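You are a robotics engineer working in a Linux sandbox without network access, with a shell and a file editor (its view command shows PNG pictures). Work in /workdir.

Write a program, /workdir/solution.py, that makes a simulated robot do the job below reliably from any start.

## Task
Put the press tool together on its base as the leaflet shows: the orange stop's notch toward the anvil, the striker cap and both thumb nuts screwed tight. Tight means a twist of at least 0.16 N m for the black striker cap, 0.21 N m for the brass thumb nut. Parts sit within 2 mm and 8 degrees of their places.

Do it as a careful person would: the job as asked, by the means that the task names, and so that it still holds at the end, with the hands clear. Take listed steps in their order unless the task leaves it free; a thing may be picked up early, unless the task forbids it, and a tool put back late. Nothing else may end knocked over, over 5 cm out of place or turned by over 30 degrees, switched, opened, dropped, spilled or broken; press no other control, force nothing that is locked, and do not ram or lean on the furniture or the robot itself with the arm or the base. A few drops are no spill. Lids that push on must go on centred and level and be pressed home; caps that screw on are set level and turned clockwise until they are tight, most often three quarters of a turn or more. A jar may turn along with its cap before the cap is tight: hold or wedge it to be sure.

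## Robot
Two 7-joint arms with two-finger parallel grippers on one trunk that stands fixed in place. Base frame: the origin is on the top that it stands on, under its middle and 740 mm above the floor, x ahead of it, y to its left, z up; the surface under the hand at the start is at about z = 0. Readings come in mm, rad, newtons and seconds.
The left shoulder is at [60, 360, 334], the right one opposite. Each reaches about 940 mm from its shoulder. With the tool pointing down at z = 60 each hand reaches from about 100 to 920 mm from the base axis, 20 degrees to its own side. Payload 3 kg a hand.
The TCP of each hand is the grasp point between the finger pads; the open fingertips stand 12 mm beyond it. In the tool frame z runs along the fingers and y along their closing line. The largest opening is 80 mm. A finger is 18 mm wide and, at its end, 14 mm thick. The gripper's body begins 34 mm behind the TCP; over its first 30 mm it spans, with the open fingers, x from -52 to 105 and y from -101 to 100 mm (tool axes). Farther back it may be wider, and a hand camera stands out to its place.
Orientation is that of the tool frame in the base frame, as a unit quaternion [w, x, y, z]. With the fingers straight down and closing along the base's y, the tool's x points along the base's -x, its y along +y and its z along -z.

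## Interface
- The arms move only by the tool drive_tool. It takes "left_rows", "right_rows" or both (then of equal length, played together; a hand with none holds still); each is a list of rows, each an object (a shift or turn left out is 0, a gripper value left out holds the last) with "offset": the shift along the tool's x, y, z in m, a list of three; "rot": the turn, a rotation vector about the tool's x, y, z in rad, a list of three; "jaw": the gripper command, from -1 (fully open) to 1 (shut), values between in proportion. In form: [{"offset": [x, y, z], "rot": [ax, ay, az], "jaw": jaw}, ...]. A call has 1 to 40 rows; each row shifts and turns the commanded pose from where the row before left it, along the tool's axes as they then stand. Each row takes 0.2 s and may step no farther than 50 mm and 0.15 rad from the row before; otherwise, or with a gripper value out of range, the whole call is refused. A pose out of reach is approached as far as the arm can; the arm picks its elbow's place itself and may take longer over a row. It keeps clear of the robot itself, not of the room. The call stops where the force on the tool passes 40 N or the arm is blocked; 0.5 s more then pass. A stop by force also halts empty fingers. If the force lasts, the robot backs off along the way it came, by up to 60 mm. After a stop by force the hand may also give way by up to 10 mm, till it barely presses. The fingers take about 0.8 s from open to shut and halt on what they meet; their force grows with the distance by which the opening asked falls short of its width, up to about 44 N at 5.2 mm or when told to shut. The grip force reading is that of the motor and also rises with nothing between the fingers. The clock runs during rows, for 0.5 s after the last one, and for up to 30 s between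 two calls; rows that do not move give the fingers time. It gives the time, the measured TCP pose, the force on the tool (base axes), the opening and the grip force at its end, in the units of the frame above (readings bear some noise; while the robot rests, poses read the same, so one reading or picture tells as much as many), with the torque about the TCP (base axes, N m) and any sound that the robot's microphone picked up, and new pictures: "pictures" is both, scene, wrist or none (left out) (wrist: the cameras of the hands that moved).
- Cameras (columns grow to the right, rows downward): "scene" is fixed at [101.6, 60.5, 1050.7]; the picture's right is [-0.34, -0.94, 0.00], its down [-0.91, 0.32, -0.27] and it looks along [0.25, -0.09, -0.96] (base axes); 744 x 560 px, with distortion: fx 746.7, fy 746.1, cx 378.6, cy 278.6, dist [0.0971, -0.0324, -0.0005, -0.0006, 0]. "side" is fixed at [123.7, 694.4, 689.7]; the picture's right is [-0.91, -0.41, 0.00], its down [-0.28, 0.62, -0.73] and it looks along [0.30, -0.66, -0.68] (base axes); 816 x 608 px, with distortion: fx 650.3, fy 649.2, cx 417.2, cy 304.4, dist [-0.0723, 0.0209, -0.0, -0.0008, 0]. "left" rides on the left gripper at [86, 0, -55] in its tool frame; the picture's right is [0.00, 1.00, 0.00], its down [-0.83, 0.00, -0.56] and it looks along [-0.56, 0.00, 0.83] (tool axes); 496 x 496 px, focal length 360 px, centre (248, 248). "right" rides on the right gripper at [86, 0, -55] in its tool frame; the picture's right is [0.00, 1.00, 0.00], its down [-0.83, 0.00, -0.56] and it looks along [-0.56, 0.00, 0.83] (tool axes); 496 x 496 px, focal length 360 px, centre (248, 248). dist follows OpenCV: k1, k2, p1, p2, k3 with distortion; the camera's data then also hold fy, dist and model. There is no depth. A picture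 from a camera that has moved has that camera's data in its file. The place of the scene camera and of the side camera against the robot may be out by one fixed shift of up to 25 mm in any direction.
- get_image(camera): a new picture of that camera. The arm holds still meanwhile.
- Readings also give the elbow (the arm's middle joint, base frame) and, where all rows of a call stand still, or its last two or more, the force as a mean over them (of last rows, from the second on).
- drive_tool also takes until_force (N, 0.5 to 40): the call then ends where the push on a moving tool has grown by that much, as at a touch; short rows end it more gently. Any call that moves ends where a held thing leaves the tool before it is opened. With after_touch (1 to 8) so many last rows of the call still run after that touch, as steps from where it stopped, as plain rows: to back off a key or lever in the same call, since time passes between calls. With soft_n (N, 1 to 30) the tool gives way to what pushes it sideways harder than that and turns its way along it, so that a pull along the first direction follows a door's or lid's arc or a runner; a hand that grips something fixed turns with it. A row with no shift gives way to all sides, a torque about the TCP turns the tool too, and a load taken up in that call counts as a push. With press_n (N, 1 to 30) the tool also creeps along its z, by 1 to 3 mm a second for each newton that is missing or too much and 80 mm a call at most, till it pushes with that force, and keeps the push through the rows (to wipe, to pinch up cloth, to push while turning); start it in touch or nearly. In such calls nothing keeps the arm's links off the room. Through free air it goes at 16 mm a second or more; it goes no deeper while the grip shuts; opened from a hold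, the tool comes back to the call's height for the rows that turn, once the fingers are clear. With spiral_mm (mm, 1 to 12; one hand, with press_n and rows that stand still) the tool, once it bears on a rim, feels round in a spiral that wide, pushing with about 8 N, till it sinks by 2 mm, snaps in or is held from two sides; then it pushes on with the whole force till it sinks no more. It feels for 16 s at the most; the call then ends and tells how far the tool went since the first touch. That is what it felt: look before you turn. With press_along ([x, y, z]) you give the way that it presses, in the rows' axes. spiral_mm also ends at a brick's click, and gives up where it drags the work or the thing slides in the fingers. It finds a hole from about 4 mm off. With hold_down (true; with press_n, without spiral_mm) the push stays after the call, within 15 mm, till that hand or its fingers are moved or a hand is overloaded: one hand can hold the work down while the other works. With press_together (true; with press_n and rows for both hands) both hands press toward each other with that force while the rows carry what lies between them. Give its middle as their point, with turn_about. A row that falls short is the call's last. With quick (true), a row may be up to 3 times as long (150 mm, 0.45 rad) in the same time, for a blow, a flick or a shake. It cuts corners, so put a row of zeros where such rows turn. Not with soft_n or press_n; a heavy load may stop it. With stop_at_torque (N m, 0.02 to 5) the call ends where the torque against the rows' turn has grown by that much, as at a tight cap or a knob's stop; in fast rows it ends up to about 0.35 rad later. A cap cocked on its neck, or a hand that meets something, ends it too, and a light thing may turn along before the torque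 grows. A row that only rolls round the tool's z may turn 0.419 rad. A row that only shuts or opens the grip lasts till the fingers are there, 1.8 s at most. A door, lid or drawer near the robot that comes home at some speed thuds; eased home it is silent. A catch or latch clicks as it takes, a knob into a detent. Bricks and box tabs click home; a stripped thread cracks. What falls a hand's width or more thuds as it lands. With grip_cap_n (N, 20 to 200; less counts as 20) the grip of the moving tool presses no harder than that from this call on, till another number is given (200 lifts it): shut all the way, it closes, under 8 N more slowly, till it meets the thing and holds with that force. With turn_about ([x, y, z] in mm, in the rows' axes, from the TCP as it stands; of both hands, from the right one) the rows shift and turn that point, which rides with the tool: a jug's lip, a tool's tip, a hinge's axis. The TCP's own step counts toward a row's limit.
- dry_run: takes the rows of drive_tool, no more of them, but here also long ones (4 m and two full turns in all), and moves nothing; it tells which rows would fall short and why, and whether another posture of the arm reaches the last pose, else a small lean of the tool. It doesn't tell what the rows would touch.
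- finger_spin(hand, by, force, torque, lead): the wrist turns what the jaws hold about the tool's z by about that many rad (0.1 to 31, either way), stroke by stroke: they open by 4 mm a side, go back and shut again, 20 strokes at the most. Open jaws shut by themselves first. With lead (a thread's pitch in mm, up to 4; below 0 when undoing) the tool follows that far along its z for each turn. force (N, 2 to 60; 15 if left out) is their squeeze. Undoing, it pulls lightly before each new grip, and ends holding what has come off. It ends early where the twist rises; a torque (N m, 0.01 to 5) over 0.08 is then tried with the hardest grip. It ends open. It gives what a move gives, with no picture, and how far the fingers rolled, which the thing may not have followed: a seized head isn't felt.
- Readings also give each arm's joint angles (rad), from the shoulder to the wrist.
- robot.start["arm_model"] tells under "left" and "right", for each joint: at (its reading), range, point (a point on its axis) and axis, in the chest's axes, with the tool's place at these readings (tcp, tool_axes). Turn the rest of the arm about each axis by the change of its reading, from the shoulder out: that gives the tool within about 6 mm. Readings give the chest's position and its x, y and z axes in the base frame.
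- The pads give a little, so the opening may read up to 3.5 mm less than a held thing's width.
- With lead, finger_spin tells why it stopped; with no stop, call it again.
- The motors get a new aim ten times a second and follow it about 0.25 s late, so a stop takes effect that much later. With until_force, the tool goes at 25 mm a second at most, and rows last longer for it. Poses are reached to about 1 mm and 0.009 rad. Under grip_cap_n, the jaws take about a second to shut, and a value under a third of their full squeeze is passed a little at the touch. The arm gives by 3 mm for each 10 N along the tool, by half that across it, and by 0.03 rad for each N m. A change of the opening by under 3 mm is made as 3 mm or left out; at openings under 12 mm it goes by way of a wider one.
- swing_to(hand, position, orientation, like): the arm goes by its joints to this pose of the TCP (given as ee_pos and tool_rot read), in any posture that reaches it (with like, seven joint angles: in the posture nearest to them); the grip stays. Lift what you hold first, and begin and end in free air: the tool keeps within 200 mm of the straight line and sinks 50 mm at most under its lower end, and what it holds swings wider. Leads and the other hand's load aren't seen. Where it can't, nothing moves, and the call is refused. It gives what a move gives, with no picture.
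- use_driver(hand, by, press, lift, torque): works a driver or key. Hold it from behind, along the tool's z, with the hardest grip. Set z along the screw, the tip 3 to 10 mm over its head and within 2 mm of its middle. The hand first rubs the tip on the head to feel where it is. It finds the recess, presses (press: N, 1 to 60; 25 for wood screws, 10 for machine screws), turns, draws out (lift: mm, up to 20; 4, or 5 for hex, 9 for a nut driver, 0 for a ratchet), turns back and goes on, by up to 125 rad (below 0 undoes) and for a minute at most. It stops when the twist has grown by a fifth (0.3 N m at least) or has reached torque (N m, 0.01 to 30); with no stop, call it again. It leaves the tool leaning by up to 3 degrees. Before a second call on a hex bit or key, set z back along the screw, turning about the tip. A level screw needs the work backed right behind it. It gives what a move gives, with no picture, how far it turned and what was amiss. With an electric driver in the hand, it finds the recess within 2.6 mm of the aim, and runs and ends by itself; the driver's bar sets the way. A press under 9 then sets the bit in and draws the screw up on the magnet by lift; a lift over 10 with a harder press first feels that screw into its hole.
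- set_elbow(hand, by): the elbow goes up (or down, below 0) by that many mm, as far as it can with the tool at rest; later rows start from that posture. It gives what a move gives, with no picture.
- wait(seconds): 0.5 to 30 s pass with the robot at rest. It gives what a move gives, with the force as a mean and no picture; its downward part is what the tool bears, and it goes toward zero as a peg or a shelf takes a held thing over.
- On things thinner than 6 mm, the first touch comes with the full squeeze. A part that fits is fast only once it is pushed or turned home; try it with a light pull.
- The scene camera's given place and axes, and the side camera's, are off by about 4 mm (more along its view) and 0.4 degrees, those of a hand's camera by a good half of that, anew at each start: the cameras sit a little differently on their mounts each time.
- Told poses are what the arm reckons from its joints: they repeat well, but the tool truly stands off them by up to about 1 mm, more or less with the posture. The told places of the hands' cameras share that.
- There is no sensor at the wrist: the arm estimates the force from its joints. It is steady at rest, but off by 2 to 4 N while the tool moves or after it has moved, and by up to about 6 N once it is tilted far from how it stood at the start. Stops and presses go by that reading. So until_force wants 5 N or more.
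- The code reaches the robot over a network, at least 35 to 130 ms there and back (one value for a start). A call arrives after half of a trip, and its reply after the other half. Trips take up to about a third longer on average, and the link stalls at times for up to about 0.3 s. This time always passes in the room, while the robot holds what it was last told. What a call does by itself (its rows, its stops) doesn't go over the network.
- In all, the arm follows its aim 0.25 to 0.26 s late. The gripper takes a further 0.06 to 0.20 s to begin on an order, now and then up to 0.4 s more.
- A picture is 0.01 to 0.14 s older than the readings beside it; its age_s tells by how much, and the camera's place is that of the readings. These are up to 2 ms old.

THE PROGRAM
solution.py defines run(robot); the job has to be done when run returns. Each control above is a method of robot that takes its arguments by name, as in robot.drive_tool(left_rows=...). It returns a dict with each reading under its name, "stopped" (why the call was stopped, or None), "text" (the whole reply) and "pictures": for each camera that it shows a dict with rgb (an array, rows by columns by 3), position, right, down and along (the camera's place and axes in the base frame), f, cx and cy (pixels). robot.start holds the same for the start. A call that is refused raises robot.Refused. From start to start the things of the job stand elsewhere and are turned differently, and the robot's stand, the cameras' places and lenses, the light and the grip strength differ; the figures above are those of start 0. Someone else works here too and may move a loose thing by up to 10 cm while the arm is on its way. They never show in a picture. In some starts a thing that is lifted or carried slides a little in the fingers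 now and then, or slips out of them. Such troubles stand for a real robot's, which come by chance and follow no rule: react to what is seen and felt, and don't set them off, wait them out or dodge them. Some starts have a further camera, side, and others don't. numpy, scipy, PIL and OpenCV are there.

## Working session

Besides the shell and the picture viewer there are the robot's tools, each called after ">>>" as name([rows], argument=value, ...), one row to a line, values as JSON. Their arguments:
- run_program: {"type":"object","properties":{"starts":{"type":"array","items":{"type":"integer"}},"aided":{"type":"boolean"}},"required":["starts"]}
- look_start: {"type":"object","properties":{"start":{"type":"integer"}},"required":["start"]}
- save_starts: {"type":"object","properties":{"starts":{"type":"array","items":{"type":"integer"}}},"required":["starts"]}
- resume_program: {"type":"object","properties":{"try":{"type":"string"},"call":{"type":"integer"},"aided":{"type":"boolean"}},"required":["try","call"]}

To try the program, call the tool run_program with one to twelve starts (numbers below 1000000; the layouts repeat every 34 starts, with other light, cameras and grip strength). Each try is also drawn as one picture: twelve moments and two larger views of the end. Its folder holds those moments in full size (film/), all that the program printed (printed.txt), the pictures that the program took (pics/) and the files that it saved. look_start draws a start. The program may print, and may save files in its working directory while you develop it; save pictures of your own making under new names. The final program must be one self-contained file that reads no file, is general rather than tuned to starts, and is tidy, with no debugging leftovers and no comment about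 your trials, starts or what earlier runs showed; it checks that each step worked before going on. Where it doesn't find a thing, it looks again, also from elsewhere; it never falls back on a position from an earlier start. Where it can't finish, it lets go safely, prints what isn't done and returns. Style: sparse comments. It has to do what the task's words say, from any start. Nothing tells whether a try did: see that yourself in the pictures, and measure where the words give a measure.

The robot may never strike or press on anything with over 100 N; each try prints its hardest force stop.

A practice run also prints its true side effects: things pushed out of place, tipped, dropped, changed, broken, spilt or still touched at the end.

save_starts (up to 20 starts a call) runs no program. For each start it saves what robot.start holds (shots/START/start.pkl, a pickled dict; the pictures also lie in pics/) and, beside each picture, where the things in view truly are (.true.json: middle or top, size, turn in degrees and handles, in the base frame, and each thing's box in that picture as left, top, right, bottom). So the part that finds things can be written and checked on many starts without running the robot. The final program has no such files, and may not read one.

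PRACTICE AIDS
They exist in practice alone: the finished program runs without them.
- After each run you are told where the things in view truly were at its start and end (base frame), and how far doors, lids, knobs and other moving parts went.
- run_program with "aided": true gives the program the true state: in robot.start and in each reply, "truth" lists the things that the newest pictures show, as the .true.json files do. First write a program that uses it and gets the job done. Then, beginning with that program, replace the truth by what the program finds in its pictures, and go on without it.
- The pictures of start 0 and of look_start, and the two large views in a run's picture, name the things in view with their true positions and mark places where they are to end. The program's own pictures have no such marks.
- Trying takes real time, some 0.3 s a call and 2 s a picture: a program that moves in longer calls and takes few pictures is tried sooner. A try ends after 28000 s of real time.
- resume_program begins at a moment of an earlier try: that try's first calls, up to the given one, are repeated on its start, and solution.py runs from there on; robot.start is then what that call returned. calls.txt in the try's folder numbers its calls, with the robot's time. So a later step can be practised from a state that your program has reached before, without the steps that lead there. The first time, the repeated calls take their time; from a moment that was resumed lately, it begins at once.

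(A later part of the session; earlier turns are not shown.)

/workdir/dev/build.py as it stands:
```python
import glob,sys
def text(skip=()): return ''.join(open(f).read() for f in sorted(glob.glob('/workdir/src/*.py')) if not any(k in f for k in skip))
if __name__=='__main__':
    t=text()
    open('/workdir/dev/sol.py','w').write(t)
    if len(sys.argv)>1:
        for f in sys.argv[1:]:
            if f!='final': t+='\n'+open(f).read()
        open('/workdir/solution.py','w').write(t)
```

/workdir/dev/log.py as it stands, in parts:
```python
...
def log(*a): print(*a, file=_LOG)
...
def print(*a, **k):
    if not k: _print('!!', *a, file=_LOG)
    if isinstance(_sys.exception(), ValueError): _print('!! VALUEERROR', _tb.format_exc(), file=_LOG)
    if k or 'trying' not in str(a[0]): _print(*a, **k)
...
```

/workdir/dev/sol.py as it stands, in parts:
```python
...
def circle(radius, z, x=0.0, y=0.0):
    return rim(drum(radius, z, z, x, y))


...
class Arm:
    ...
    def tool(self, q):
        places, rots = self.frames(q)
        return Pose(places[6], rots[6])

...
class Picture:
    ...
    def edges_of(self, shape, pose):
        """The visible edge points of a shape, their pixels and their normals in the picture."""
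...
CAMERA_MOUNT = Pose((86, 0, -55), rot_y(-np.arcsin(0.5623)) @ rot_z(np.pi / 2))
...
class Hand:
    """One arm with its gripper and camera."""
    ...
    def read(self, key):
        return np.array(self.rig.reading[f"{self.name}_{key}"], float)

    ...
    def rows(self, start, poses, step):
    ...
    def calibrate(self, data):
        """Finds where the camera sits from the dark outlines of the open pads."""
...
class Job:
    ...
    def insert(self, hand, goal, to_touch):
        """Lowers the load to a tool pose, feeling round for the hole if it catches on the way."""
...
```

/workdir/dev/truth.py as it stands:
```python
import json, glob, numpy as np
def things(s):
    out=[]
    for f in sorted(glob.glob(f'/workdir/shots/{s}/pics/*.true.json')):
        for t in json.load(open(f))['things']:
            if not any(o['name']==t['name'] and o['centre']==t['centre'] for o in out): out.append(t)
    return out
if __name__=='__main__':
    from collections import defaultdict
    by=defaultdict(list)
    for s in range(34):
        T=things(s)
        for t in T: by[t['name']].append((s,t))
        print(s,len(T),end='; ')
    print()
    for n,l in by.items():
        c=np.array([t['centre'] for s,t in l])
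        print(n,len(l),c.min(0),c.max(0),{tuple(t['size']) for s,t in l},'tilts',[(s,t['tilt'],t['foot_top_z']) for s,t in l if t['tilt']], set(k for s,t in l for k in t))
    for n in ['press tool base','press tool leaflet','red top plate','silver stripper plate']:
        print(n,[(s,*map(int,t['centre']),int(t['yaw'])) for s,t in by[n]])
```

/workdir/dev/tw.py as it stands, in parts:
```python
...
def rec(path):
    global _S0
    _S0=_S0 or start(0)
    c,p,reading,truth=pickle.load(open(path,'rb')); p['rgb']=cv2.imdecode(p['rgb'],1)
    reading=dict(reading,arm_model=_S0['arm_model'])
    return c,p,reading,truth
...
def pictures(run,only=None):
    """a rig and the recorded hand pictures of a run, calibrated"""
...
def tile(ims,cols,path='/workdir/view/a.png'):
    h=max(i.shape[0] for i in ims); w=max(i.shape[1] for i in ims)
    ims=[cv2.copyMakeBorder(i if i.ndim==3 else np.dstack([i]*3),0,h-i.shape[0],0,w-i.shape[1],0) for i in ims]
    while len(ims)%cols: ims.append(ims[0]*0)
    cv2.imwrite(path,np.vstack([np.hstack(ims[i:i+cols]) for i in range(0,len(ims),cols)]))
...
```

View /workdir/view/b.png

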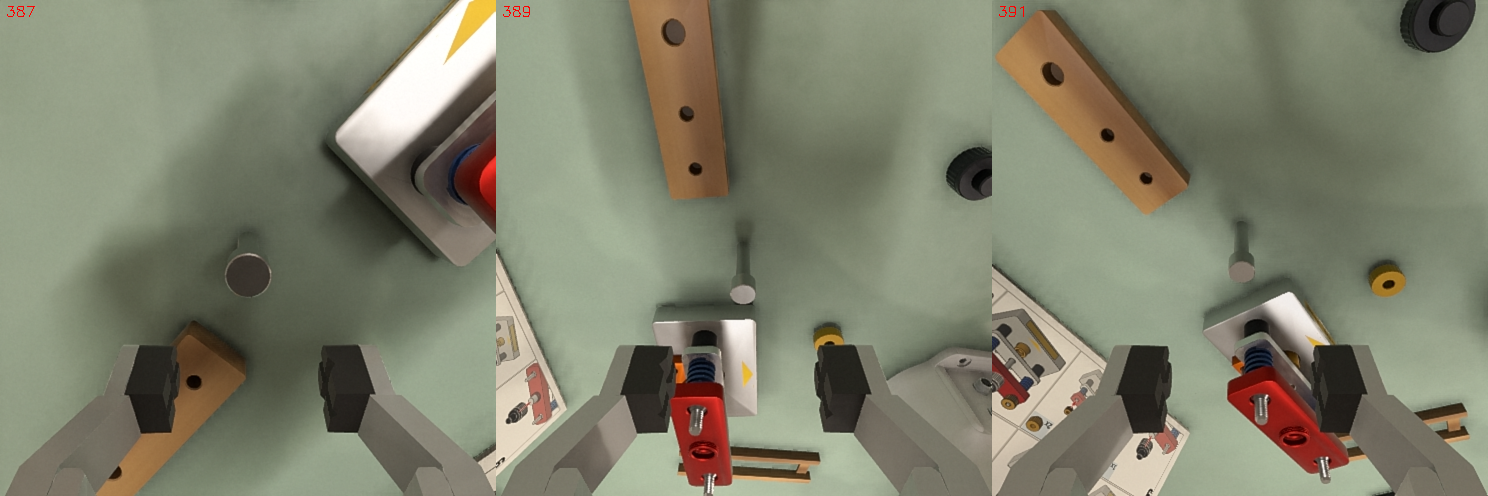

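View /workdir/view/a.png

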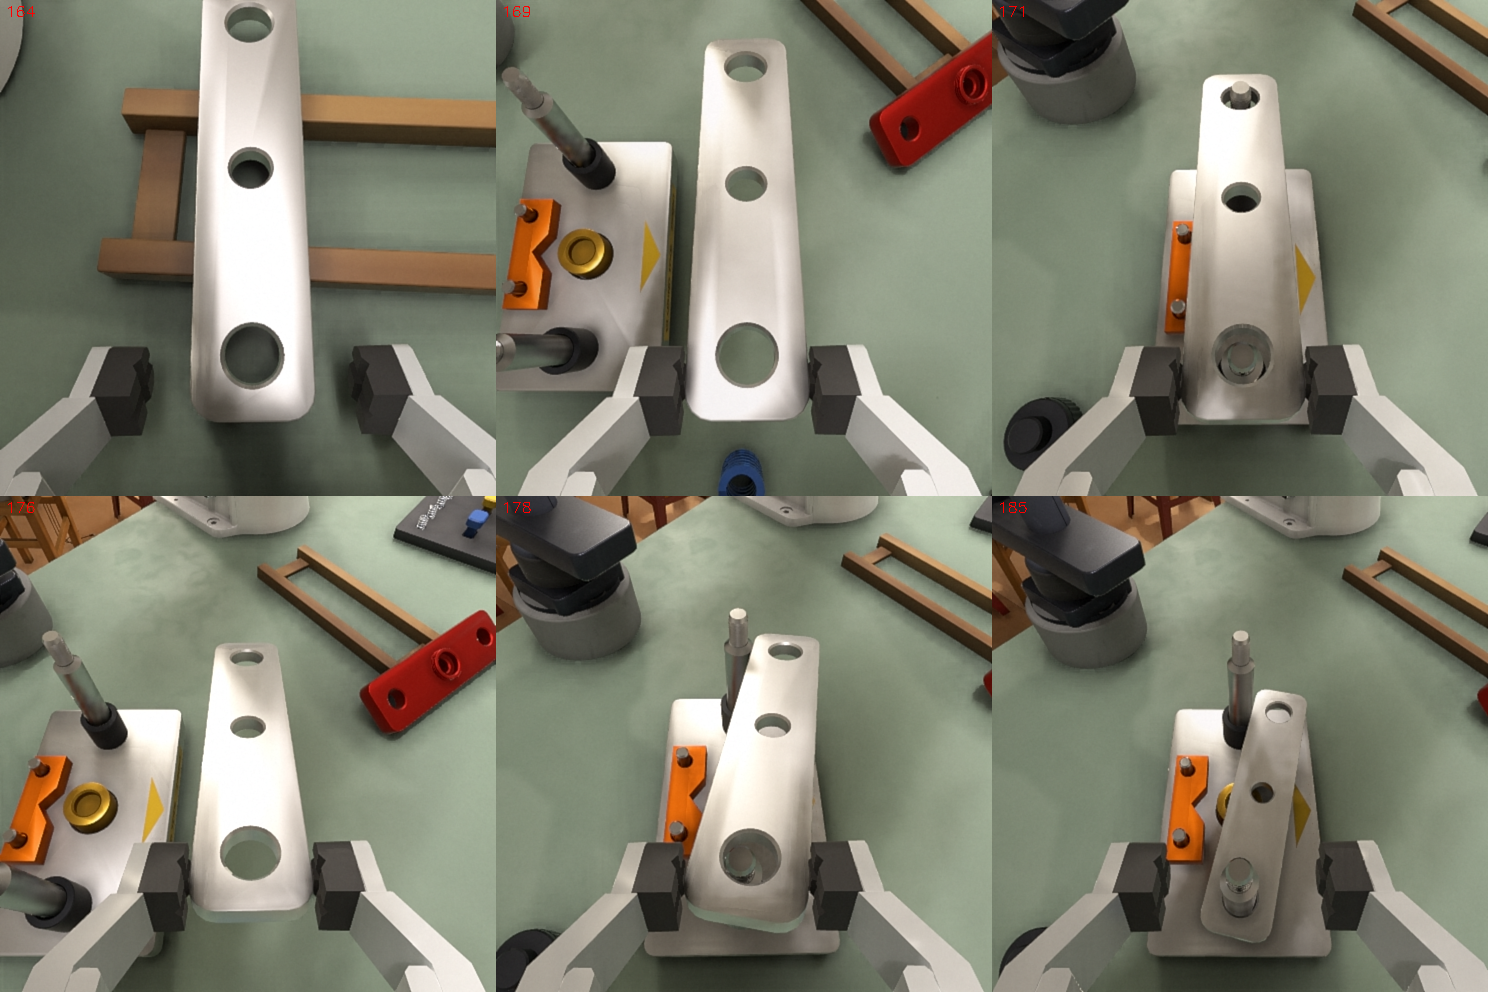

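```bash
cd /workdir && python3 - <<'E'
import glob,re
for f in sorted(glob.glob('runs/02[0-6]*/log.txt')):
    g=None; rows=[]
    for l in open(f):
        m=re.match(r'> pick <(stripper|plate) .*grip\(([\d.]+) ([\d.]+)',l)
        if l.startswith('> pick'):
            if g and rows and (float(g[2])>1.2): print(f[5:17],g,rows)
            g=m and m.groups(); rows=[]
        m=re.match(r'< HELD \w+ true-grasp (\[.*?\]) tilt (\d+)',l)
        if m and g: rows.append((re.sub(' +',' ',m[1]),int(m[2])))
E
```

```text
024_start77/ ('plate', '46', '1.7') [('[-0.3 0.3 -0.2]', 0), ('[-0.2 0.6 -0.1]', 0)]
025_start102 ('stripper', '36', '1.6') [('[ 0.6 0.1 -0.3]', 0), ('[-0.5 -0.6 -0.3]', 0)]
025_start108 ('stripper', '36', '1.6') [('[-0.1 -0.1 0.1]', 0), ('[-1. 0.6 0.4]', 0)]
025_start108 ('plate', '27.6', '4.0') [('[ 0.2 -0.4 -0.2]', 1), ('[ 0.7 -0. -0.4]', 1)]
025_start111 ('plate', '46', '1.7') [('[0.9 0.7 0.2]', 0), ('[1. 0.4 0.4]', 0)]
025_start117 ('stripper', '36', '1.8') [('[ 0.5 -0.6 -0.4]', 0), ('[ 0.5 -0.8 -0. ]', 0)]
025_start117 ('plate', '46', '1.7') [('[ 1. -0.5 0.5]', 0), ('[1. 0.1 1.4]', 0)]
025_start70/ ('stripper', '36', '1.6') [('[ 0.2 0.4 -0.1]', 0), ('[ 0.3 0.3 -0. ]', 0)]
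025_start83/ ('stripper', '36', '1.8') [('[ 0.2 -0.3 -0. ]', 0), ('[ 0. -0.5 0.4]', 0)]
025_start83/ ('plate', '46', '1.7') [('[-0.3 -0.1 0.5]', 0), ('[0.2 0.1 0.4]', 0)]
025_start89/ ('plate', '46', '1.7') [('[0.3 0. 0.3]', 0), ('[ 0.5 -0.4 0.1]', 1)]
025_start99/ ('plate', '46', '1.7') [('[ 0.5 -0.4 -0.1]', 0), ('[ 0.3 0.1 -0.2]', 0)]
026_start70/ ('stripper', '36', '1.6') [('[-1. -0.2 0.2]', 0), ('[-1.1 -0.3 -0.2]', 0)]
026_start70/ ('plate', '46', '1.4') [('[-1.8 0.4 0.8]', 0), ('[-1.9 -0.4 0.5]', 0)]
026_start72/ ('stripper', '36', '1.8') [('[-0.4 -0. 0.6]', 0), ('[ 0.2 0.4 -0.5]', 0)]
026_start74/ ('stripper', '36', '1.6') [('[ 0.5 -0.4 -0.1]', 0), ('[ 0. 0.5 -0.6]', 0)]
026_start74/ ('plate', '27.6', '4.0') [('[ 0.5 -0.8 0.1]', 0), ('[ 0.7 -0.2 0.3]', 0)]
026_start78/ ('stripper', '36', '5.2') [('[ 0.5 -1. -0.7]', 0), ('[-0.1 -0.6 -1.1]', 0)]
026_start79/ ('stripper', '36', '1.8') [('[0.4 0.3 0.9]', 0), ('[ 1.5 -0.2 3.8]', 1)]
026_start79/ ('stripper', '36', '2.8') [('[-1.2 0. 2.6]', 5), ('[-0.7 0.5 2.4]', 0)]
026_start79/ ('plate', '46', '1.7') [('[0.5 0.2 0.9]', 0), ('[0.2 0.1 1. ]', 0)]
026_start83/ ('stripper', '36', '1.8') [('[-0.1 -0.3 0.2]', 0), ('[-1. 0.1 -0.1]', 0)]
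026_start83/ ('plate', '46', '1.7') [('[1.6 0.6 5.8]', 0), ('[ 1.4 -0.2 5.5]', 0)]
026_start84/ ('plate', '27.6', '4.0') [('[ 1. 0.1 -0.5]', 0), ('[0.3 0.1 0. ]', 0)]
026_start88/ ('plate', '27.6', '4.0') [('[ 1. -0.3 0.2]', 0), ('[0.6 0.6 1. ]', 0)]
026_start93/ ('plate', '46', '3.1') [('[ 0.5 -0.2 0.6]', 0), ('[ 1.1 -0.7 1. ]', 0)]
```

```bash
cd /workdir && python3 - <<'E'
import glob,re,collections,numpy as np
S=collections.defaultdict(list)
for f in sorted(glob.glob('runs/02[4-6]*/log.txt')):
    n=None
    for l in open(f):
        m=re.match(r'  #(\d+) ',l)
        if m: n=m[1]
        m=re.match(r'< HELD (\w+) true-grasp \[(.*?)\] tilt (\d+) seen-true \[(.*?)\] tilt (\d+) sh ([\d.]+)',l)
        if m: S[m[1]].append((float(m[6]),np.linalg.norm(np.array(m[2].split(),float)).round(1),np.linalg.norm(np.array(m[4].split(),float)).round(1),int(m[3]),f[5:17]+'#'+n))
for k,v in S.items():
    v.sort(); print(k,len(v),np.percentile([x[0] for x in v],(5,25,50,90)).round(2))
    print('   low:',[(a,float(b),float(c),d,e) for a,b,c,d,e in v[:4]])
    print('   moved:',[(a,float(b),float(c),d,e) for a,b,c,d,e in v if b>3.0][:12])
E
```

```text
anvil 56 [0.59 0.86 0.9  0.96]
   low: [(0.57, 2.4, 1.8, 1, '024_start92/#117'), (0.58, 0.9, 1.3, 3, '024_start77/#82'), (0.59, 1.4, 0.7, 1, '024_start77/#80'), (0.59, 2.0, 1.6, 1, '024_start92/#115')]
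   moved: [(0.77, 3.1, 1.4, 1, '025_start114#49')]
dowel 108 [0.56 0.69 0.77 0.91]
   low: [(0.46, 1.8, 1.5, 0, '026_start93/#72'), (0.47, 3.8, 4.0, 0, '026_start86/#139'), (0.47, 5.0, 5.0, 0, '025_start99/#80'), (0.48, 4.3, 4.1, 0, '026_start86/#141')]
   moved: [(0.47, 3.8, 4.0, 0, '026_start86/#139'), (0.47, 5.0, 5.0, 0, '025_start99/#80'), (0.48, 4.3, 4.1, 0, '026_start86/#141'), (0.64, 8.4, 7.5, 1, '025_start105#89'), (0.71, 14.7, 13.9, 1, '025_start89/#94'), (0.77, 8.2, 4.4, 2, '025_start105#91'), (0.78, 3.4, 2.5, 0, '025_start89/#71'), (0.8, 8.3, 4.2, 1, '025_start105#96'), (0.85, 8.8, 3.0, 2, '025_start105#98'), (0.86, 3.2, 2.1, 1, '025_start89/#73'), (0.9, 4.8, 6.2, 5, '025_start99/#88'), (0.93, 5.1, 6.4, 1, '025_start99/#82')]
stop 50 [0.69 0.84 0.89 0.94]
   low: [(0.49, 2.2, 1.1, 4, '026_start88/#102'), (0.5, 2.2, 1.5, 2, '026_start88/#104'), (0.65, 0.4, 0.9, 1, '026_start87/#157'), (0.74, 0.5, 1.1, 0, '026_start87/#155')]
   moved: []
collar 96 [0.76 0.82 0.88 0.96]
   low: [(0.58, 1.5, 1.2, 0, '026_start86/#203'), (0.65, 1.3, 1.3, 0, '024_start77/#242'), (0.69, 2.8, 1.1, 0, '025_start105#160'), (0.75, 1.0, 0.8, 0, '026_start114#131')]
   moved: [(0.83, 4.6, 0.7, 0, '026_start93/#160'), (0.87, 3.5, 0.7, 0, '026_start93/#179'), (0.87, 5.1, 0.9, 0, '026_start93/#158'), (0.89, 3.7, 0.9, 0, '026_start93/#177'), (0.93, 3.3, 1.4, 177, '024_start77/#302')]
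stripper 53 [0.58 0.71 0.77 0.87]
   low: [(0.11, 37.6, 20.0, 14, '026_start114#178'), (0.38, 39.1, 1.9, 16, '026_start114#176'), (0.57, 1.7, 0.8, 0, '026_start84/#217'), (0.58, 1.4, 0.6, 0, '026_start84/#215')]
   moved: [(0.11, 37.6, 20.0, 14, '026_start114#178'), (0.38, 39.1, 1.9, 16, '026_start114#176'), (0.63, 20.3, 2.0, 8, '026_start114#171'), (0.64, 4.1, 0.5, 1, '026_start79/#179'), (0.84, 4.4, 0.2, 0, '026_start88/#163'), (0.86, 4.2, 0.5, 1, '026_start88/#161'), (0.97, 11.1, 0.9, 9, '026_start114#169')]
spring 88 [0.5  0.56 0.64 0.77]
   low: [(0.46, 0.5, 0.8, 1, '026_start93/#268'), (0.47, 0.2, 0.4, 0, '025_start99/#207'), (0.49, 1.8, 1.8, 1, '025_start105#206'), (0.5, 0.7, 0.6, 1, '026_start74/#190')]
   moved: [(0.58, 3.1, 2.2, 1, '024_start77/#452'), (0.61, 3.1, 3.2, 2, '024_start77/#403')]
plate 42 [0.64 0.68 0.76 0.82]
   low: [(0.6, 0.6, 0.9, 0, '025_start99/#264'), (0.62, 0.4, 0.5, 0, '025_start99/#266'), (0.64, 0.6, 0.6, 1, '025_start89/#260'), (0.65, 1.1, 1.6, 0, '026_start88/#220')]
   moved: [(0.76, 5.7, 0.4, 0, '026_start83/#260'), (0.8, 6.0, 0.7, 0, '026_start83/#258'), (0.81, 3.3, 1.1, 0, '026_start87/#273')]
punch 40 [0.57 0.65 0.72 0.82]
   low: [(0.51, 1.6, 1.5, 1, '026_start84/#297'), (0.51, 1.9, 1.9, 0, '026_start84/#295'), (0.57, 1.7, 2.1, 1, '026_start70/#301'), (0.59, 1.6, 2.2, 1, '026_start70/#299')]
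   moved: []
cap 44 [0.17 0.63 0.7  0.91]
   low: [(0.16, 3.5, 4.6, 42, '024_start77/#802'), (0.16, 4.2, 5.1, 40, '024_start77/#804'), (0.16, 6.0, 6.0, 104, '024_start77/#742'), (0.2, 5.7, 5.7, 114, '024_start77/#732')]
   moved: [(0.16, 3.5, 4.6, 42, '024_start77/#802'), (0.16, 4.2, 5.1, 40, '024_start77/#804'), (0.16, 6.0, 6.0, 104, '024_start77/#742'), (0.2, 5.7, 5.7, 114, '024_start77/#732'), (0.2, 6.2, 6.3, 114, '024_start77/#730'), (0.3, 5.9, 5.7, 103, '024_start77/#740')]
nut 80 [0.5  0.65 0.7  0.79]
   low: [(0.48, 0.2, 0.3, 0, '026_start70/#592'), (0.48, 0.6, 0.5, 0, '026_start70/#590'), (0.5, 0.5, 1.1, 0, '025_start117#395'), (0.5, 3.1, 2.3, 3, '024_start77/#1152')]
   moved: [(0.5, 3.1, 2.3, 3, '024_start77/#1152'), (0.5, 3.3, 2.6, 3, '024_start77/#1150'), (0.62, 3.2, 2.8, 0, '026_start74/#341')]
```

```bash
cd /workdir && grep -n "^> pick <stripper\|^> pick <plate" runs/02[4-6]*/log.txt | sed -E 's/s0.*tilt [0-9]+> / /' | awk '{ if ($0 ~ /grip\((36|46) ([3-9]|[0-9][0-9])/) print }' | cut -c1-200; awk '/> pick <stripper/{f=1} f{print} /insert/{if(f)exit}' runs/026_start78/log.txt | cut -c1-160 | head -30
```

```text
runs/026_start114/log.txt:265:> pick <stripper [211.8 251.4  18. ] tilt 0  leg(left 1.3 gap 58) grip(36 5.6 askew 0.0 lie 0) leg(left 0.7 gap 44)
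runs/026_start78/log.txt:299:> pick <stripper [229.3 373.5  18. ] tilt 0  leg(right 1.4 gap 58) grip(36 5.2 askew 0.0 lie 0) leg(right 1.2 gap 44)
runs/026_start93/log.txt:464:> pick <plate [345.8  68.2  10. ] tilt 0  leg(left 0.7 gap 68) grip(46 3.1 askew 0.0 lie 0) leg(left 0.6 gap 54)
> pick <stripper [229.3 373.5  18. ] tilt 0 s0.50 sh0.50 n414 t0.89 c0.17 err [ 0.3 -0.5  0. ] true tilt 0> leg(right 1.4 gap 58) grip(36 5.2 askew 0.0 lie 0) l
  #179 t324.8 drive r [342.4 174.8 168.1] F [ 0.4 -1.9 -0.3] Tz 0.03 gap 58.0 0.0   
  #180 t328.9 swing r [243.7 288.4 135.8] F [-0.5 -1.4 -0.8] Tz 0.15 gap 58.0 0.1   
  #181 t329.9 swing r [243.6 288.9  83.7] F [ 0.7 -0.7 -0.2] Tz 0.18 gap 58.0 0.0   
  #182 pic right
< find_part -> True <stripper [229.4 374.8  18. ] tilt 0 s0.90 sh0.90 n167 t0.88 c0.08 err [0.4 0.8 0. ] true tilt 0> <stripper [229.3 376.    4. ] tilt 0 s0.30
  #183 t331.5 drive r [240.6 309.8  55.2] F [-0.4  0.4 -0.8] Tz 0.12 gap 58.0 0.0   
  #184 t333.1 drive r [241.4 309.9  30.4] F [ 0.3 -2.1  0. ] Tz 0.12 gap 58.0 0.1 {'until_force': 12}  
  #185 pic right
< find_part -> True <stripper [229.1 374.7  18. ] tilt 0 s0.85 sh0.85 n143 t0.87 c0.11 err [0.1 0.7 0. ] true tilt 0> 0.1s
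  #186 t334.1 drive r [240.1 309.2  30.2] F [ 0.8 -1.6 -0.3] Tz 0.16 gap 58.0 0.1   
  #187 t334.9 drive r [240.9 310.3  29.4] F [ 1.  -2.5 -1.7] Tz 0.14 gap 58.0 0.0   
  #188 t336.5 drive r [241.1 310.4  29.5] F [ 0.5 -2.2 -1.5] Tz 0.1 gap 35.6 42.5   
  #189 t337.9 drive r [245.  289.7  84.1] F [-0.7 -0.7 -1.8] Tz 0.1 gap 35.6 43.2   
> deliver right seat:stripper
  #190 t339.6 swing r [428.  317.7 121.1] F [-0.9 -1.1 -2.3] Tz -0.02 gap 35.6 42.8   
  #191 t341.2 swing r [283.1 258.4 139.5] F [ 0.2 -0.7 -1.2] Tz 0.13 gap 35.6 43.9   
  #192 t342.7 swing r [197.7 135.9 187.4] F [-0.8 -1.9 -2.2] Tz -0.16 gap 35.6 43.0   
  #193 t344.6 swing r [445.9 153.8 156.2] F [-0.4 -1.8 -1.6] Tz 0.04 gap 35.6 43.4   
  #194 pic right
< HELD stripper true-grasp [ 0.5 -1.  -0.7] tilt 0 seen-true [-0.6  1.  -0.4] tilt 0 sh 0.65
< find_load -> True 0.7s
< find_base -> True <base [326.2 119.2  60.8] tilt 0 s0.58 sh0.78 n227 t0.68 c0.09 err [-0.8  1.2 -0.2] true tilt 0> 0.1s
  #195 t347.1 drive r [344.6 181.9 141.4] F [-0.7 -0.5 -0.6] Tz 0.02 gap 35.6 42.9   
  #196 pic right
< HELD stripper true-grasp [-0.1 -0.6 -1.1] tilt 0 seen-true [-0.1  0.6  0. ] tilt 0 sh 0.71
< find_load -> True 0.5s
  #197 t351.8 drive r [344.8 182.   65.4] F [-1.4 -1.5  0.8] Tz 0.19 gap 35.6 43.1 {'until_force': 10} the force on the tool changed by as much as was asked; th
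< insert -> True 0.0s
```

```bash
cd /workdir && awk '/> pick <dowel/{n++} n>=1{print} /#146 /{exit}' runs/026_start86/log.txt | grep -v "pic " | cut -c1-210 | head -120
```

```text
> pick <dowel [ 376.9 -251.7   23. ] tilt 0 s0.73 sh0.73 n124 t0.89 c0.40 err [0.9 0.3 0. ] true tilt 0> leg(left 1.4 gap 30) grip(8 0.0 askew 0.0 lie 0) leg(left 1.5 gap 16)
  #52 t123.0 drive l [528.3 360.1 625.7] F [-2.7 -0.1 -2.2] Tz -0.01 gap 30.0 0.0   
  #53 t124.1 swing r [405.8 119.5 118.5] F [0.9 0.5 0.5] Tz 0.03 gap 38.2 0.1   
  #54 t126.2 swing r [450.4 135.1 172.7] F [-2.4 -0.4 -0.2] Tz -0.14 gap 38.2 0.0   
  #55 t128.3 swing r [ 528.6 -360.6  626.4] F [-0.1  0.7  2.2] Tz -0.09 gap 38.2 0.0   
  #56 t131.6 swing l [ 377.2 -251.1   96.2] F [-3.6  0.7 -1.5] Tz -0.01 gap 30.0 0.0   
< find_part -> True <dowel [ 376.  -249.8   23. ] tilt 0 s0.75 sh0.75 n46 t1.00 c0.40 err [-0.   2.2  0. ] true tilt 0> 0.1s
  #58 t133.9 drive l [ 375.5 -250.4   61.3] F [-0.3  0.1 -0.1] Tz 0.19 gap 30.0 0.1   
  #59 t135.7 drive l [ 376.1 -250.2   36.6] F [-1.3 -0.8 -2. ] Tz 0.09 gap 30.0 0.0 {'until_force': 12}  
< find_part -> True <dowel [ 375.8 -248.5   23. ] tilt 0 s0.79 sh0.79 n54 t1.00 c0.40 err [-0.2  3.5  0. ] true tilt 0> 0.1s
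  #61 t136.7 drive l [ 376.3 -249.    36.4] F [-0.9 -1.5 -1.6] Tz 0.1 gap 30.0 0.0   
  #62 t137.4 drive l [ 375.5 -248.3   35.9] F [-0.3 -1.9 -0.9] Tz 0.1 gap 30.0 0.0   
  #63 t138.6 drive l [ 375.4 -248.4   35.9] F [-0.2 -1.9 -0.9] Tz 0.11 gap 7.0 35.7   
  #64 t139.7 drive l [ 376.  -249.9   96.4] F [-2.1 -0.6 -1.3] Tz -0.04 gap 7.0 35.6   
> deliver left seat:dowel
  #65 t141.6 swing l [ 368.7 -118.6  182.1] F [-1.8 -3.3 -2.5] Tz 0.1 gap 7.0 35.7   
  #66 t143.3 swing l [380.   85.2 124.5] F [-2.4 -1.6 -0.3] Tz 0.12 gap 7.0 36.6   
  #67 t145.1 swing l [378.9  84.8  72.4] F [-2.4 -0.7 -0.4] Tz 0.03 gap 7.0 36.1   
< HELD dowel true-grasp [-3.   0.   0.4] tilt 0 seen-true [-5.6 -0.   4.9] tilt 7 sh 0.79
< find_load -> True 0.4s
< find_base -> True <base [405.1 120.3  60.8] tilt 0 s0.51 sh0.68 n263 t0.83 c0.06 err [ 0.1  0.3 -0.2] true tilt 0> 0.2s
  #69 t146.9 drive l [375.1  96.   62.7] F [-2.  -0.4 -2.1] Tz 0.11 gap 7.0 36.3   
< HELD dowel true-grasp [-2.8  0.5  0.1] tilt 7 seen-true [-6.  -0.5  5.3] tilt 1 sh 0.82
< find_load -> True 0.0s
  #71 t147.8 drive l [375.8  96.1  61.9] F [-1.   0.2 -2. ] Tz 0.07 gap 7.0 36.1   
  #72 t149.1 drive l [375.7  95.9  54.3] F [-1.7  0.2 -1.9] Tz 0.08 gap 7.0 35.8 {'until_force': 10} the force on the tool changed by as much as was asked; the c 
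  #73 t166.0 drive l [378.7  96.   53.6] F [-5.   2.2  7.5] Tz 0.17 gap 7.0 36.0 {'press_n': 12, 'spiral_mm': 3}  
< insert -> False 0.0s
  #74 t166.8 drive l [378.2  96.   73.1] F [-2.3 -0.7 -2.3] Tz 0.05 gap 7.0 36.0   
!! the dowel did not go in; trying again
> recover seat:dowel
  #75 t168.3 wait r [ 529.  -360.   625.8] F [ 0.  -0.1  0.9] Tz 0.0 gap 38.2 0.0 {'seconds': 1.0}  
  #76 t170.6 drive l [377.6  95.9 115.5] F [-1.8 -0.9 -2.9] Tz 0.2 gap 7.0 36.1 {'until_force': 20}  
> deliver left seat:dowel
  #77 t172.4 swing l [371.   92.5  76.5] F [-1.7  1.  -1.8] Tz 0.03 gap 7.0 35.8   
< HELD dowel true-grasp [-1.9  0.8 -0.2] tilt 1 seen-true [-6.4 -0.8  4.8] tilt 1 sh 0.73
< find_load -> True 0.0s
< find_base -> True <base [404.4 120.1  60.8] tilt 0 s0.49 sh0.73 n227 t0.84 c0.06 err [-0.6  0.1 -0.2] true tilt 0> 0.2s
  #79 t173.7 drive l [369.8  92.7  61.4] F [-2.7 -0.4  0.7] Tz 0.19 gap 7.0 36.5   
< HELD dowel true-grasp [-1.9  0.8 -0.2] tilt 1 seen-true [-6.2 -0.8  4.9] tilt 1 sh 0.77
< find_load -> True 0.0s
  #81 t174.7 drive l [371.1  91.6  61.3] F [-2.8 -0.1 -0.2] Tz 0.17 gap 7.0 36.1   
  #82 t175.4 drive l [370.   92.6  61.2] F [-2.2 -0.1  0. ] Tz 0.11 gap 7.0 35.9   
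  #83 t176.7 drive l [370.7  91.8  53.4] F [-2.6 -0.7 -0.6] Tz -0.04 gap 7.0 36.0 {'until_force': 10} the force on the tool changed by as much as was asked; the c 
  #84 t193.9 drive l [369.9  89.4  53.2] F [-0.6 -0.5  5.1] Tz -0.09 gap 7.0 36.5 {'press_n': 12, 'spiral_mm': 3}  
< insert -> False 0.0s
  #85 t194.7 drive l [368.8  90.   71.7] F [-2.8 -0.3 -2.6] Tz -0.04 gap 7.0 36.2   
!! the dowel did not go in; trying again
> recover seat:dowel
  #86 t196.2 wait r [ 528.9 -360.2  625.8] F [-0.4  0.   1.4] Tz 0.06 gap 38.2 0.1 {'seconds': 1.0}  
  #87 t198.4 drive l [368.1  90.3 113.8] F [-2.  -1.3 -3.1] Tz -0.01 gap 7.0 35.9 {'until_force': 20}  
> deliver left seat:dowel
> put_down left
< direct_pick -> [leg(right 0.6 gap 30) grip(8 0.0 askew 0.0 lie 0) leg(right 1.5 gap 16)] 2.0s
  #88 t203.1 swing l [343.6 101.1 113.2] F [-2.  -1.4 -3.2] Tz 0.1 gap 7.0 35.7   
  #89 REFUSED swing_to it found no way there; nothing moved [250.  230.8  92.8] [0.11, 0.07, 0.16, 2.8, -2.61, -0.26, 1.33]
  #90 t204.6 swing l [294.3 143.9 101.9] F [-0.8  0.  -1.6] Tz 0.11 gap 7.0 35.9   
  #91 t206.4 swing l [249.  231.8  92.6] F [-3.  -0.5  0.6] Tz -0.01 gap 7.0 35.7   
  #92 t207.5 drive l [249.7 226.   58.4] F [-3.5  0.1 -2.1] Tz 0.02 gap 7.0 36.6   
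  #93 t209.3 drive l [250.  226.   30.9] F [-1.4  0.1  0. ] Tz -0.01 gap 7.0 36.1 {'until_force': 7}  
  #94 t210.2 drive l [250.  226.   30.9] F [-1.5  0.1  0.1] Tz -0.01 gap 21.8 0.1   
  #95 t211.5 drive l [250.  231.1  93.1] F [-2.2  0.9 -0.5] Tz 0.06 gap 21.8 0.0   
  #96 t215.1 swing l [547.  566.5 261.8] F [-1.9 -0.7  0. ] Tz 0.08 gap 21.8 0.0   
  #97 t217.2 swing l [527.8 359.4 625.9] F [-3.2 -0.4 -1. ] Tz 0.01 gap 21.8 0.0   
  #98 t221.9 swing r [288.1 281.7 201.6] F [ 0.  -0.1  1.1] Tz 0.09 gap 38.2 0.1   
  #100 t227.3 swing r [211.3 148.4 201.8] F [0.2 1.4 0.8] Tz -0.05 gap 38.2 0.1   
  #102 t230.9 swing r [316.7 176.8 201.6] F [-1.8 -1.2  1.2] Tz 0.07 gap 38.2 0.1   
< inspect <dowel [248.4 222.6   0. ]> [<dowel [248.4 222.6  17. ] tilt 0 s0.66 sh0.66 n214 t0.67 c0.00 err [-0.6 -0.4  0. ] true tilt 0>] kept 7.1s
< direct_pick -> [leg(right 0.4 gap 30) grip(8 0.0 askew 0.0 lie 0) leg(right 1.4 gap 16)] 1.1s
> pick <dowel [248.4 222.6   0. ]> leg(right 0.4 gap 30) grip(8 0.0 askew 0.0 lie 0) leg(right 1.4 gap 16)
  #104 t239.2 drive r [316.6 176.8 201.6] F [-1.8 -1.2  1.2] Tz 0.08 gap 30.2 0.1   
  #105 t240.4 swing r [247.9 222.7  90.4] F [-0.4  0.1  1.9] Tz 0.07 gap 30.2 0.0   
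< find_part -> True <dowel [250.3 222.6  17. ] tilt 0 s0.53 sh0.53 n70 t0.83 c0.07 err [ 1.3 -0.4  0. ] true tilt 0> 0.1s
  #107 t241.9 drive r [251.2 222.8  55.1] F [-1.   0.1  2.4] Tz 0.06 gap 30.2 0.1   
  #108 t243.4 drive r [250.3 222.8  30.1] F [0.  0.3 3.6] Tz 0.09 gap 30.2 0.1 {'until_force': 12}  
< find_part -> True <dowel [250.1 222.8  17. ] tilt 0 s0.53 sh0.53 n82 t0.62 c0.05 err [ 1.1 -0.2  0. ] true tilt 0> 0.1s
  #110 t244.8 drive r [250.2 222.8  30.3] F [0.1 0.4 3.7] Tz 0.09 gap 7.2 36.5   
  #111 t246.0 drive r [250.3 222.1  90.4] F [-0.3  0.1  0.3] Tz -0.21 gap 7.2 36.1   
> deliver right seat:dowel
  #112 t248.2 swing r [378.7  84.8 124.5] F [-1.6  1.2  0.4] Tz -0.06 gap 7.2 35.8   
  #113 t249.2 swing r [378.4  84.9  71.7] F [-0.5  0.4  1.9] Tz 0.2 gap 7.2 35.9   
< HELD dowel true-grasp [-0.3 -0.2 -0.3] tilt 0 seen-true [0.3 0.2 0.4] tilt 1 sh 0.61
< find_load -> True 0.0s
< find_base -> True <base [405.2 120.4  60.8] tilt 0 s0.72 sh0.92 n279 t0.84 c0.03 err [ 0.2  0.4 -0.2] true tilt 0> 0.2s
  #115 t250.5 drive r [380.3  85.6  58.1] F [-1.1  0.   2. ] Tz 0.16 gap 7.2 36.5   
< HELD dowel true-grasp [-1.3  0.2  1.1] tilt 1 seen-true [ 0.6 -0.2 -0.9] tilt 2 sh 0.79
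< find_load -> True 0.1s
  #117 t251.6 drive r [378.9  85.3  58.8] F [-0.1 -0.1  0.7] Tz 0.02 gap 7.2 35.4   
  #118 t252.4 drive r [380.1  85.2  57.6] F [-0.3 -0.2  0.7] Tz 0.08 gap 7.2 35.6   
  #119 t253.6 drive r [380.8  85.7  44.2] F [ 0.5 -0.9  7.7] Tz 0.06 gap 7.2 36.1 {'until_force': 10}  
< insert -> True 0.0s
  #120 t255.4 drive r [381.   85.6  44.3] F [-1.  -0.3  3. ] Tz 0.03 gap 16.1 0.1   
  #121 t256.4 drive r [379.2  85.1  71.7] F [-0.6  0.4 -0.8] Tz -0.01 gap 16.1 0.0   
< find_base -> True <base [405.3 120.2  60.8] tilt 0 s0.71 sh0.94 n269 t0.83 c0.06 err [ 0.3  0.2 -0.2] true tilt 0> 0.2s
< height_over_seat -> -0.74 <dowel [379.5  85.3  30.3] tilt 0 s0.69 sh0.69 n54 t0.95 c0.36 err [ 0.5  0.3 -0.7] true tilt 0> <dowel [379.6  85.3  30.3] tilt 0 s0.67 sh0.67 n54 t0.95 c0.36 err [ 0.6  0.3 -0.7] t
< measure -> -0.74 0.4s
< direct_pick -> [leg(left 1.4 gap 30) grip(8 0.0 askew 0.0 lie 0) leg(left 1.5 gap 16)] 1.3s
> pick <dowel [ 375.2 -291.    23. ] tilt 0 s0.75 sh0.81 n128 t0.74 c0.40 err [1.2 1.  0. ] true tilt 0> leg(left 1.4 gap 30) grip(8 0.0 askew 0.0 lie 0) leg(left 1.5 gap 16)
  #123 t259.4 drive l [528.  359.8 625.5] F [-2.7 -1.5 -0.8] Tz 0.0 gap 30.0 0.1   
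  #124 t260.5 swing r [379.1  85.8 123.8] F [ 0.7  0.2 -0.2] Tz -0.12 gap 16.1 0.1   
  #125 t262.8 swing r [474.4  18.4 355.8] F [-1.4  0.6 -0.9] Tz 0.03 gap 16.1 0.1   
  #126 t265.4 swing r [ 528.9 -360.9  626.1] F [0.8 0.2 1.2] Tz -0.04 gap 16.1 0.0   
  #127 t268.1 swing l [ 374.8 -291.1  148.1] F [-0.4 -1.  -1.9] Tz 0.03 gap 30.0 0.0   
  #128 t269.0 swing l [ 374.7 -290.9   95.8] F [-3.3 -0.6 -1.4] Tz -0.01 gap 30.0 0.1   
< find_part -> True <dowel [ 373.6 -289.7   23. ] tilt 0 s0.53 sh0.53 n47 t1.00 c0.39 err [-0.4  2.3  0. ] true tilt 0> 0.1s
  #130 t270.6 drive l [ 373.1 -289.6   60.4] F [-2.6 -1.  -0.4] Tz -0.01 gap 30.0 0.1   
  #131 t272.1 drive l [ 373.3 -289.8   35.9] F [-1.4 -1.   0. ] Tz 0.04 gap 30.0 0.0 {'until_force': 12}  
< find_part -> True <dowel [ 372.5 -288.6   23. ] tilt 0 s0.76 sh0.76 n55 t1.00 c0.26 err [-1.5  3.4  0. ] true tilt 0> 0.1s
  #133 t273.2 drive l [ 373.2 -288.5   35.9] F [-1.4 -1.3 -0.2] Tz 0.04 gap 30.0 0.0   
  #134 t274.4 drive l [ 372.3 -288.5   35.9] F [-1.5 -1.8 -1.1] Tz 0.03 gap 7.2 35.5   
  #135 t275.5 drive l [ 373.4 -288.9   95. ] F [-3.   1.4 -2.8] Tz 0.01 gap 7.2 36.0   
> deliver left seat:dowel
  #136 t277.7 swing l [ 383.4 -112.7  151.9] F [-2.6 -2.2 -0.8] Tz 0.14 gap 7.2 35.9   
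  #137 t280.4 swing l [317.7  92.4 152.1] F [-1.3 -0.4 -1.5] Tz -0.02 gap 7.2 36.3   
  #138 t281.8 swing l [363.7 130.1  72.1] F [-3.4 -0.1 -1.3] Tz 0.05 gap 7.2 36.1   
< HELD dowel true-grasp [-3.7  0.7  0.1] tilt 0 seen-true [ 3.9 -0.7 -0.6] tilt 0 sh 0.47
< find_load -> True 0.0s
< find_base -> True <base [404.5 119.6  60.8] tilt 0 s0.55 sh0.84 n220 t0.90 c0.06 err [-0.5 -0.4 -0.2] true tilt 0> 0.2s
  #140 t283.1 drive l [363.2 129.9  57.6] F [-3.1 -0.1 -1.9] Tz 0.12 gap 7.2 35.7   
< HELD dowel true-grasp [-4.2  0.7  0.6] tilt 0 seen-true [ 3.9 -0.7 -1.1] tilt 2 sh 0.48
```

```bash
cd /workdir && python3 - <<'E'
import glob,re,collections,numpy as np
for f in sorted(glob.glob('runs/02[5-6]*/log.txt')):
    L=open(f).read().split('\n'); E=collections.defaultdict(list)
    for i,l in enumerate(L):
        m=re.match(r'< find_part -> True <(\w+) .*?err \[(.*?)\]',l)
        if m and 'until_force' in L[i-2]:
            e=np.array(m[2].split(),float)
            if np.abs(e).max()<20: E[L[i-1].split()[-1]].append(np.linalg.norm(e[:2]))
    print(f[5:17],{h:(len(v),round(float(np.median(v)),1),round(float(max(v)),1)) for h,v in E.items()})
E
sed -n 1,40p dev/tw.py
```

```text
025_start102 {'right': (8, 0.6, 1.2), 'left': (7, 0.5, 1.2)}
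025_start105 {'left': (9, 1.4, 1.9), 'right': (6, 1.1, 1.5)}
025_start108 {'left': (12, 0.9, 2.7), 'right': (2, 0.5, 0.6)}
025_start111 {'right': (8, 1.8, 2.2), 'left': (6, 0.9, 1.1)}
025_start114 {'left': (5, 0.6, 1.3), 'right': (2, 1.6, 2.7)}
025_start117 {'right': (12, 0.6, 1.1), 'left': (2, 0.6, 0.9)}
025_start70/ {'right': (8, 0.7, 1.1), 'left': (1, 1.8, 1.8)}
025_start72/ {'left': (3, 0.5, 1.4), 'right': (2, 0.9, 1.3)}
025_start83/ {'right': (13, 0.9, 1.7), 'left': (2, 0.5, 0.6)}
025_start89/ {'right': (7, 0.7, 2.7), 'left': (8, 0.7, 1.3)}
025_start91/ {'left': (9, 1.0, 1.4), 'right': (5, 0.9, 1.3)}
025_start99/ {'left': (5, 0.8, 1.4), 'right': (10, 0.4, 1.0)}
026_start114 {'left': (6, 0.7, 1.1), 'right': (1, 0.5, 0.5)}
026_start70/ {'right': (13, 0.9, 1.9), 'left': (2, 1.7, 2.1)}
026_start72/ {'left': (10, 0.8, 1.4), 'right': (4, 0.4, 0.9)}
026_start74/ {'left': (12, 0.7, 3.3), 'right': (2, 0.5, 0.6)}
026_start78/ {'left': (7, 1.1, 1.5), 'right': (8, 0.6, 0.7)}
026_start79/ {'right': (8, 0.6, 2.0), 'left': (3, 0.6, 1.9)}
026_start83/ {'right': (13, 0.8, 1.9), 'left': (2, 0.2, 0.2)}
026_start84/ {'right': (11, 0.6, 1.5), 'left': (4, 1.8, 2.0)}
026_start86/ {'right': (8, 0.8, 2.3), 'left': (7, 2.6, 3.7)}
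026_start87/ {'left': (9, 0.5, 2.5), 'right': (6, 1.1, 2.1)}
026_start88/ {'right': (5, 0.6, 0.9), 'left': (10, 0.5, 1.7)}
026_start93/ {'right': (6, 0.8, 2.5), 'left': (10, 0.9, 1.7)}
# true worlds for offline checks
import sys; sys.path.insert(0,'/workdir/dev')
from sol import *
from truth import things
import pickle
np.set_printoptions(precision=2,suppress=True,linewidth=200)
KIND={'press tool base':'base','brass anvil':'anvil','steel dowel':'dowel','orange back stop':'stop','black stop collar':'collar','blue die spring':'spring','silver stripper plate':'stripper','red top plate':'plate','steel punch':'punch','black striker cap':'cap','brass thumb nut':'nut','wooden pin block':'block','wooden plate rest':'rack','press tool leaflet':'leaflet'}
def true_things(T):
    out=[]
    for t in T:
        k=KIND.get(t['name'])
        if not k: continue
        x,y,z=t['centre'];a=np.radians(t['yaw'])
        if k=='leaflet': P=flat_pose(x,y,0,a)@Pose((0,-96.5,0),rot_x(LEAFLET_LEAN))
        else: P=flat_pose(x,y,z-t['size'][2]/2,a)
        out.append(Thing(k,P,10 if k=='leaflet' else 1))
    return out
def start(s): return pickle.load(open(f'/workdir/shots/{s}/start.pkl','rb'))
WALL={0:-540,1:-540,2:-1040,3:-540,4:-590,5:-540,6:-640,7:-540,8:-540,9:-540,10:-540,11:-1040,12:-640,13:-640,14:-940,15:-1040,16:-740,17:-640,18:-540,19:-740,20:-540,21:-740,22:-540,23:-540,24:-640,25:-740,26:-540,27:-590,28:-540,29:-740,30:-840,31:-640,32:-640,33:-640}
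LEAF={2:(610,-380),3:(610,20),8:(610,0),11:(630,-410),14:(610,-350),15:(640,-460),18:(620,0),26:(610,20),32:(610,0)}
def true_room(s):
    r=Room(); r.right_wall=WALL[s]+5; r.back_wall=690 if s in(4,13,27,28) else 740
    T=things(s)
    if s in LEAF: T.append({'name':'press tool leaflet','centre':[*LEAF[s],133],'yaw':-90})
    r.things=true_things(T); return r
import glob, os
class FakeRobot:
    class Refused(Exception): pass
    def __init__(s,start): s.start=start
_S0=None
def rec(path):
    global _S0
    _S0=_S0 or start(0)
    c,p,reading,truth=pickle.load(open(path,'rb')); p['rgb']=cv2.imdecode(p['rgb'],1)
    reading=dict(reading,arm_model=_S0['arm_model'])
    return c,p,reading,truth
def draw(pic,things,others=(),scale=1,col=(0,255,255),im=None):
    if im is None: im=cv2.resize(np.ascontiguousarray(pic.rgb[:,:,::-1]),None,fx=scale,fy=scale,interpolation=cv2.INTER_CUBIC)
    for t in things:
        blockers=pic.blockers; pic.blockers=[b for b in blockers if b is not t]
```

```bash
cd /workdir && python3 dev/build.py && sed -n 40,75p dev/tw.py && cat > /tmp/cal.py <<'E'
import sys; sys.path.insert(0,'/workdir/dev')
from tw import *
for run in sys.argv[1:]:
  for h in ('left','right'):
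    out=[]
    for f in sorted(glob.glob(f'/workdir/runs/{run}/rec/*_{h}.pkl'))[:14]:
        c,p,r,t=rec(f)
        if r[h+'_finger_gap']<79.6: continue
        p['rgb']=p['rgb']
        H=Hand.__new__(Hand); H.mount=CAMERA_MOUNT; H.mount_share=0
        H.calibrate(p); out.append((H.mount.pos-CAMERA_MOUNT.pos, H.mount_share))
    print(run,h,' '.join(f'{m.round(1)} {s:.2f};' for m,s in out))
E
python3 /tmp/cal.py 026_start86 026_start84 025_start111 026_start70
```

```text
        blockers=pic.blockers; pic.blockers=[b for b in blockers if b is not t]
        _,px,n=pic.edges_of(t.shape,t.pose,[o for o in others if o is not t]); pic.blockers=blockers
        for u in (px+.5)*scale-.5: im[int(round(u[1])),int(round(u[0]))]=col
    return im
def pictures(run,only=None):
    """a rig and the recorded hand pictures of a run, calibrated"""
    if not run.startswith('/'): run='/workdir/runs/'+run
    out=[]; rig=None
    for f in sorted(glob.glob(run+'/rec/*.pkl')):
        if rig and only is not None and int(os.path.basename(f)[:4]) not in only: continue
        c,p,reading,truth=rec(f)
        if c not in('left','right'): continue
        if rig is None:
            rig=Rig(FakeRobot(dict(reading,left_finger_gap=80,right_finger_gap=80)))
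            for h in rig.hands:
                h.calibrate(dict(p,rgb=cv2.imread(f'{run}/pics/000_{h.name}.png')[:,:,::-1]))
            if only is not None and int(os.path.basename(f)[:4]) not in only: continue
        rig.reading=reading; h=rig.hands[c=='right']
        pic=h.picture(p); pic.rgb=p['rgb']; pic.truth=true_things(truth or []); pic.raw=truth; pic.name=run[-10:]+'/'+os.path.basename(f)[:-4]; pic.gap=h.gap; pic.grip=reading[c+'_grip_force']; pic.hand=h
        out.append(pic)
    return rig,out
def all_truth(pics):
    out=[]
    for p in pics:
        for t in p.raw or []:
            if not any(o['name']==t['name'] and np.linalg.norm(np.subtract(o['centre'],t['centre']))<3 for o in out): out.append(t)
    return out
def tile(ims,cols,path='/workdir/view/a.png'):
    h=max(i.shape[0] for i in ims); w=max(i.shape[1] for i in ims)
    ims=[cv2.copyMakeBorder(i if i.ndim==3 else np.dstack([i]*3),0,h-i.shape[0],0,w-i.shape[1],0) for i in ims]
    while len(ims)%cols: ims.append(ims[0]*0)
    cv2.imwrite(path,np.vstack([np.hstack(ims[i:i+cols]) for i in range(0,len(ims),cols)]))
import json
def fit_dims(make,D,obs,iters=4,fixed=(),reach=3):
    """obs: list of [picture,pose,free,others]; returns dims"""
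    from scipy.spatial import cKDTree
026_start86 left [-0.5  1.8  1.1] 0.96; [-0.4  1.8  1. ] 0.93; [-0.5  1.8  1. ] 1.00; [-0.5  1.8  1. ] 0.91; [-0.5  1.8  1. ] 0.99; [-0.5  1.8  1.1] 1.00; [-0.5  1.9  1. ] 0.91;
026_start86 right [ 0.4 -1.4  1.4] 0.98; [ 0.4 -1.4  1.4] 1.00; [ 0.5 -1.4  1.4] 1.00; [ 0.4 -1.5  1.4] 1.00; [ 0.4 -1.4  1.4] 0.95; [ 0.5 -1.4  1.5] 0.93;
026_start84 left [ 1.4 -0.4 -0.4] 1.00; [ 1.4 -0.4 -0.4] 0.94; [ 1.4 -0.4 -0.4] 0.95; [ 1.4 -0.4 -0.4] 1.00; [ 1.4 -0.4 -0.4] 1.00;
026_start84 right [-1.9 -3.6  0.8] 0.98; [-2.  -3.6  0.8] 1.00; [-1.9 -3.6  0.8] 1.00; [-1.9 -3.6  0.9] 1.00; [-1.9 -3.6  0.8] 0.96; [-1.9 -3.6  0.8] 1.00; [-1.9 -3.7  0.9] 1.00; [-1.9 -3.6  0.9] 1.00; [-2.  -3.6  0.8] 0.96; [-1.9 -3.6  0.8] 0.98;
025_start111 left [-2.  -0.1 -0.3] 0.99; [-1.9 -0.  -0.3] 0.98; [-1.9 -0.  -0.3] 1.00;
025_start111 right [-2.7 -0.5 -0.4] 1.00; [-2.7 -0.5 -0.4] 0.91; [-2.7 -0.5 -0.5] 0.97; [-2.6 -0.5 -0.3] 1.00; [-2.7 -0.5 -0.4] 0.88; [-2.7 -0.5 -0.3] 0.96; [-2.7 -0.6 -0.4] 0.98; [-2.7 -0.5 -0.4] 0.94; [-2.7 -0.5 -0.4] 0.88; [-2.7 -0.5 -0.4] 0.95;
026_start70 left [ 2.1 -0.8 -3.8] 0.94; [ 1.9 -0.8 -3.9] 0.96; [ 2.  -0.8 -3.9] 0.99; [ 2.  -0.8 -3.8] 1.00;
026_start70 right [ 3.5  0.3 -4. ] 0.86; [ 3.5  0.2 -4. ] 0.89; [ 3.6  0.2 -4. ] 0.90; [ 3.6  0.2 -4. ] 0.94; [ 3.5  0.3 -4. ] 0.83; [ 3.5  0.3 -4. ] 0.87; [ 3.6  0.3 -3.9] 0.97; [ 3.6  0.2 -3.9] 0.99; [ 3.6  0.3 -4. ] 0.85; [ 3.5  0.3 -3.9] 0.92; [ 3.6  0.3 -4. ] 0.88;
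```

```bash
cd /workdir && cat > /tmp/hd.py <<'E'
import sys; sys.path.insert(0,'/workdir/dev')
from tw import *
ims=[]
for run,calls in (('026_start86',(60,68,78,139)),('025_start99',(80,82,88)),('025_start105',(89,91,96)),('025_start89',(71,94))):
    rig,P=pictures(run,calls)
    for p in P:
        t=min((t for t in p.truth if t.kind=='dowel'),key=lambda t:np.linalg.norm(t.middle-p.tool.pos))
        im=cv2.resize(np.ascontiguousarray(p.rgb[:,:,::-1]),None,fx=2,fy=2,interpolation=cv2.INTER_CUBIC)
        _,px,n=p.edges_of(t.shape,t.pose)
        for u in (px+.5)*2-.5: cv2.circle(im,(int(round(u[0])),int(round(u[1]))),1,(0,255,255),-1)
        im=im[480:900,330:670].copy(); cv2.putText(im,p.name,(2,14),0,.45,(0,0,255)); ims.append(im)
tile(ims,4)
E
python3 /tmp/hd.py
```

```text
(no output)
```

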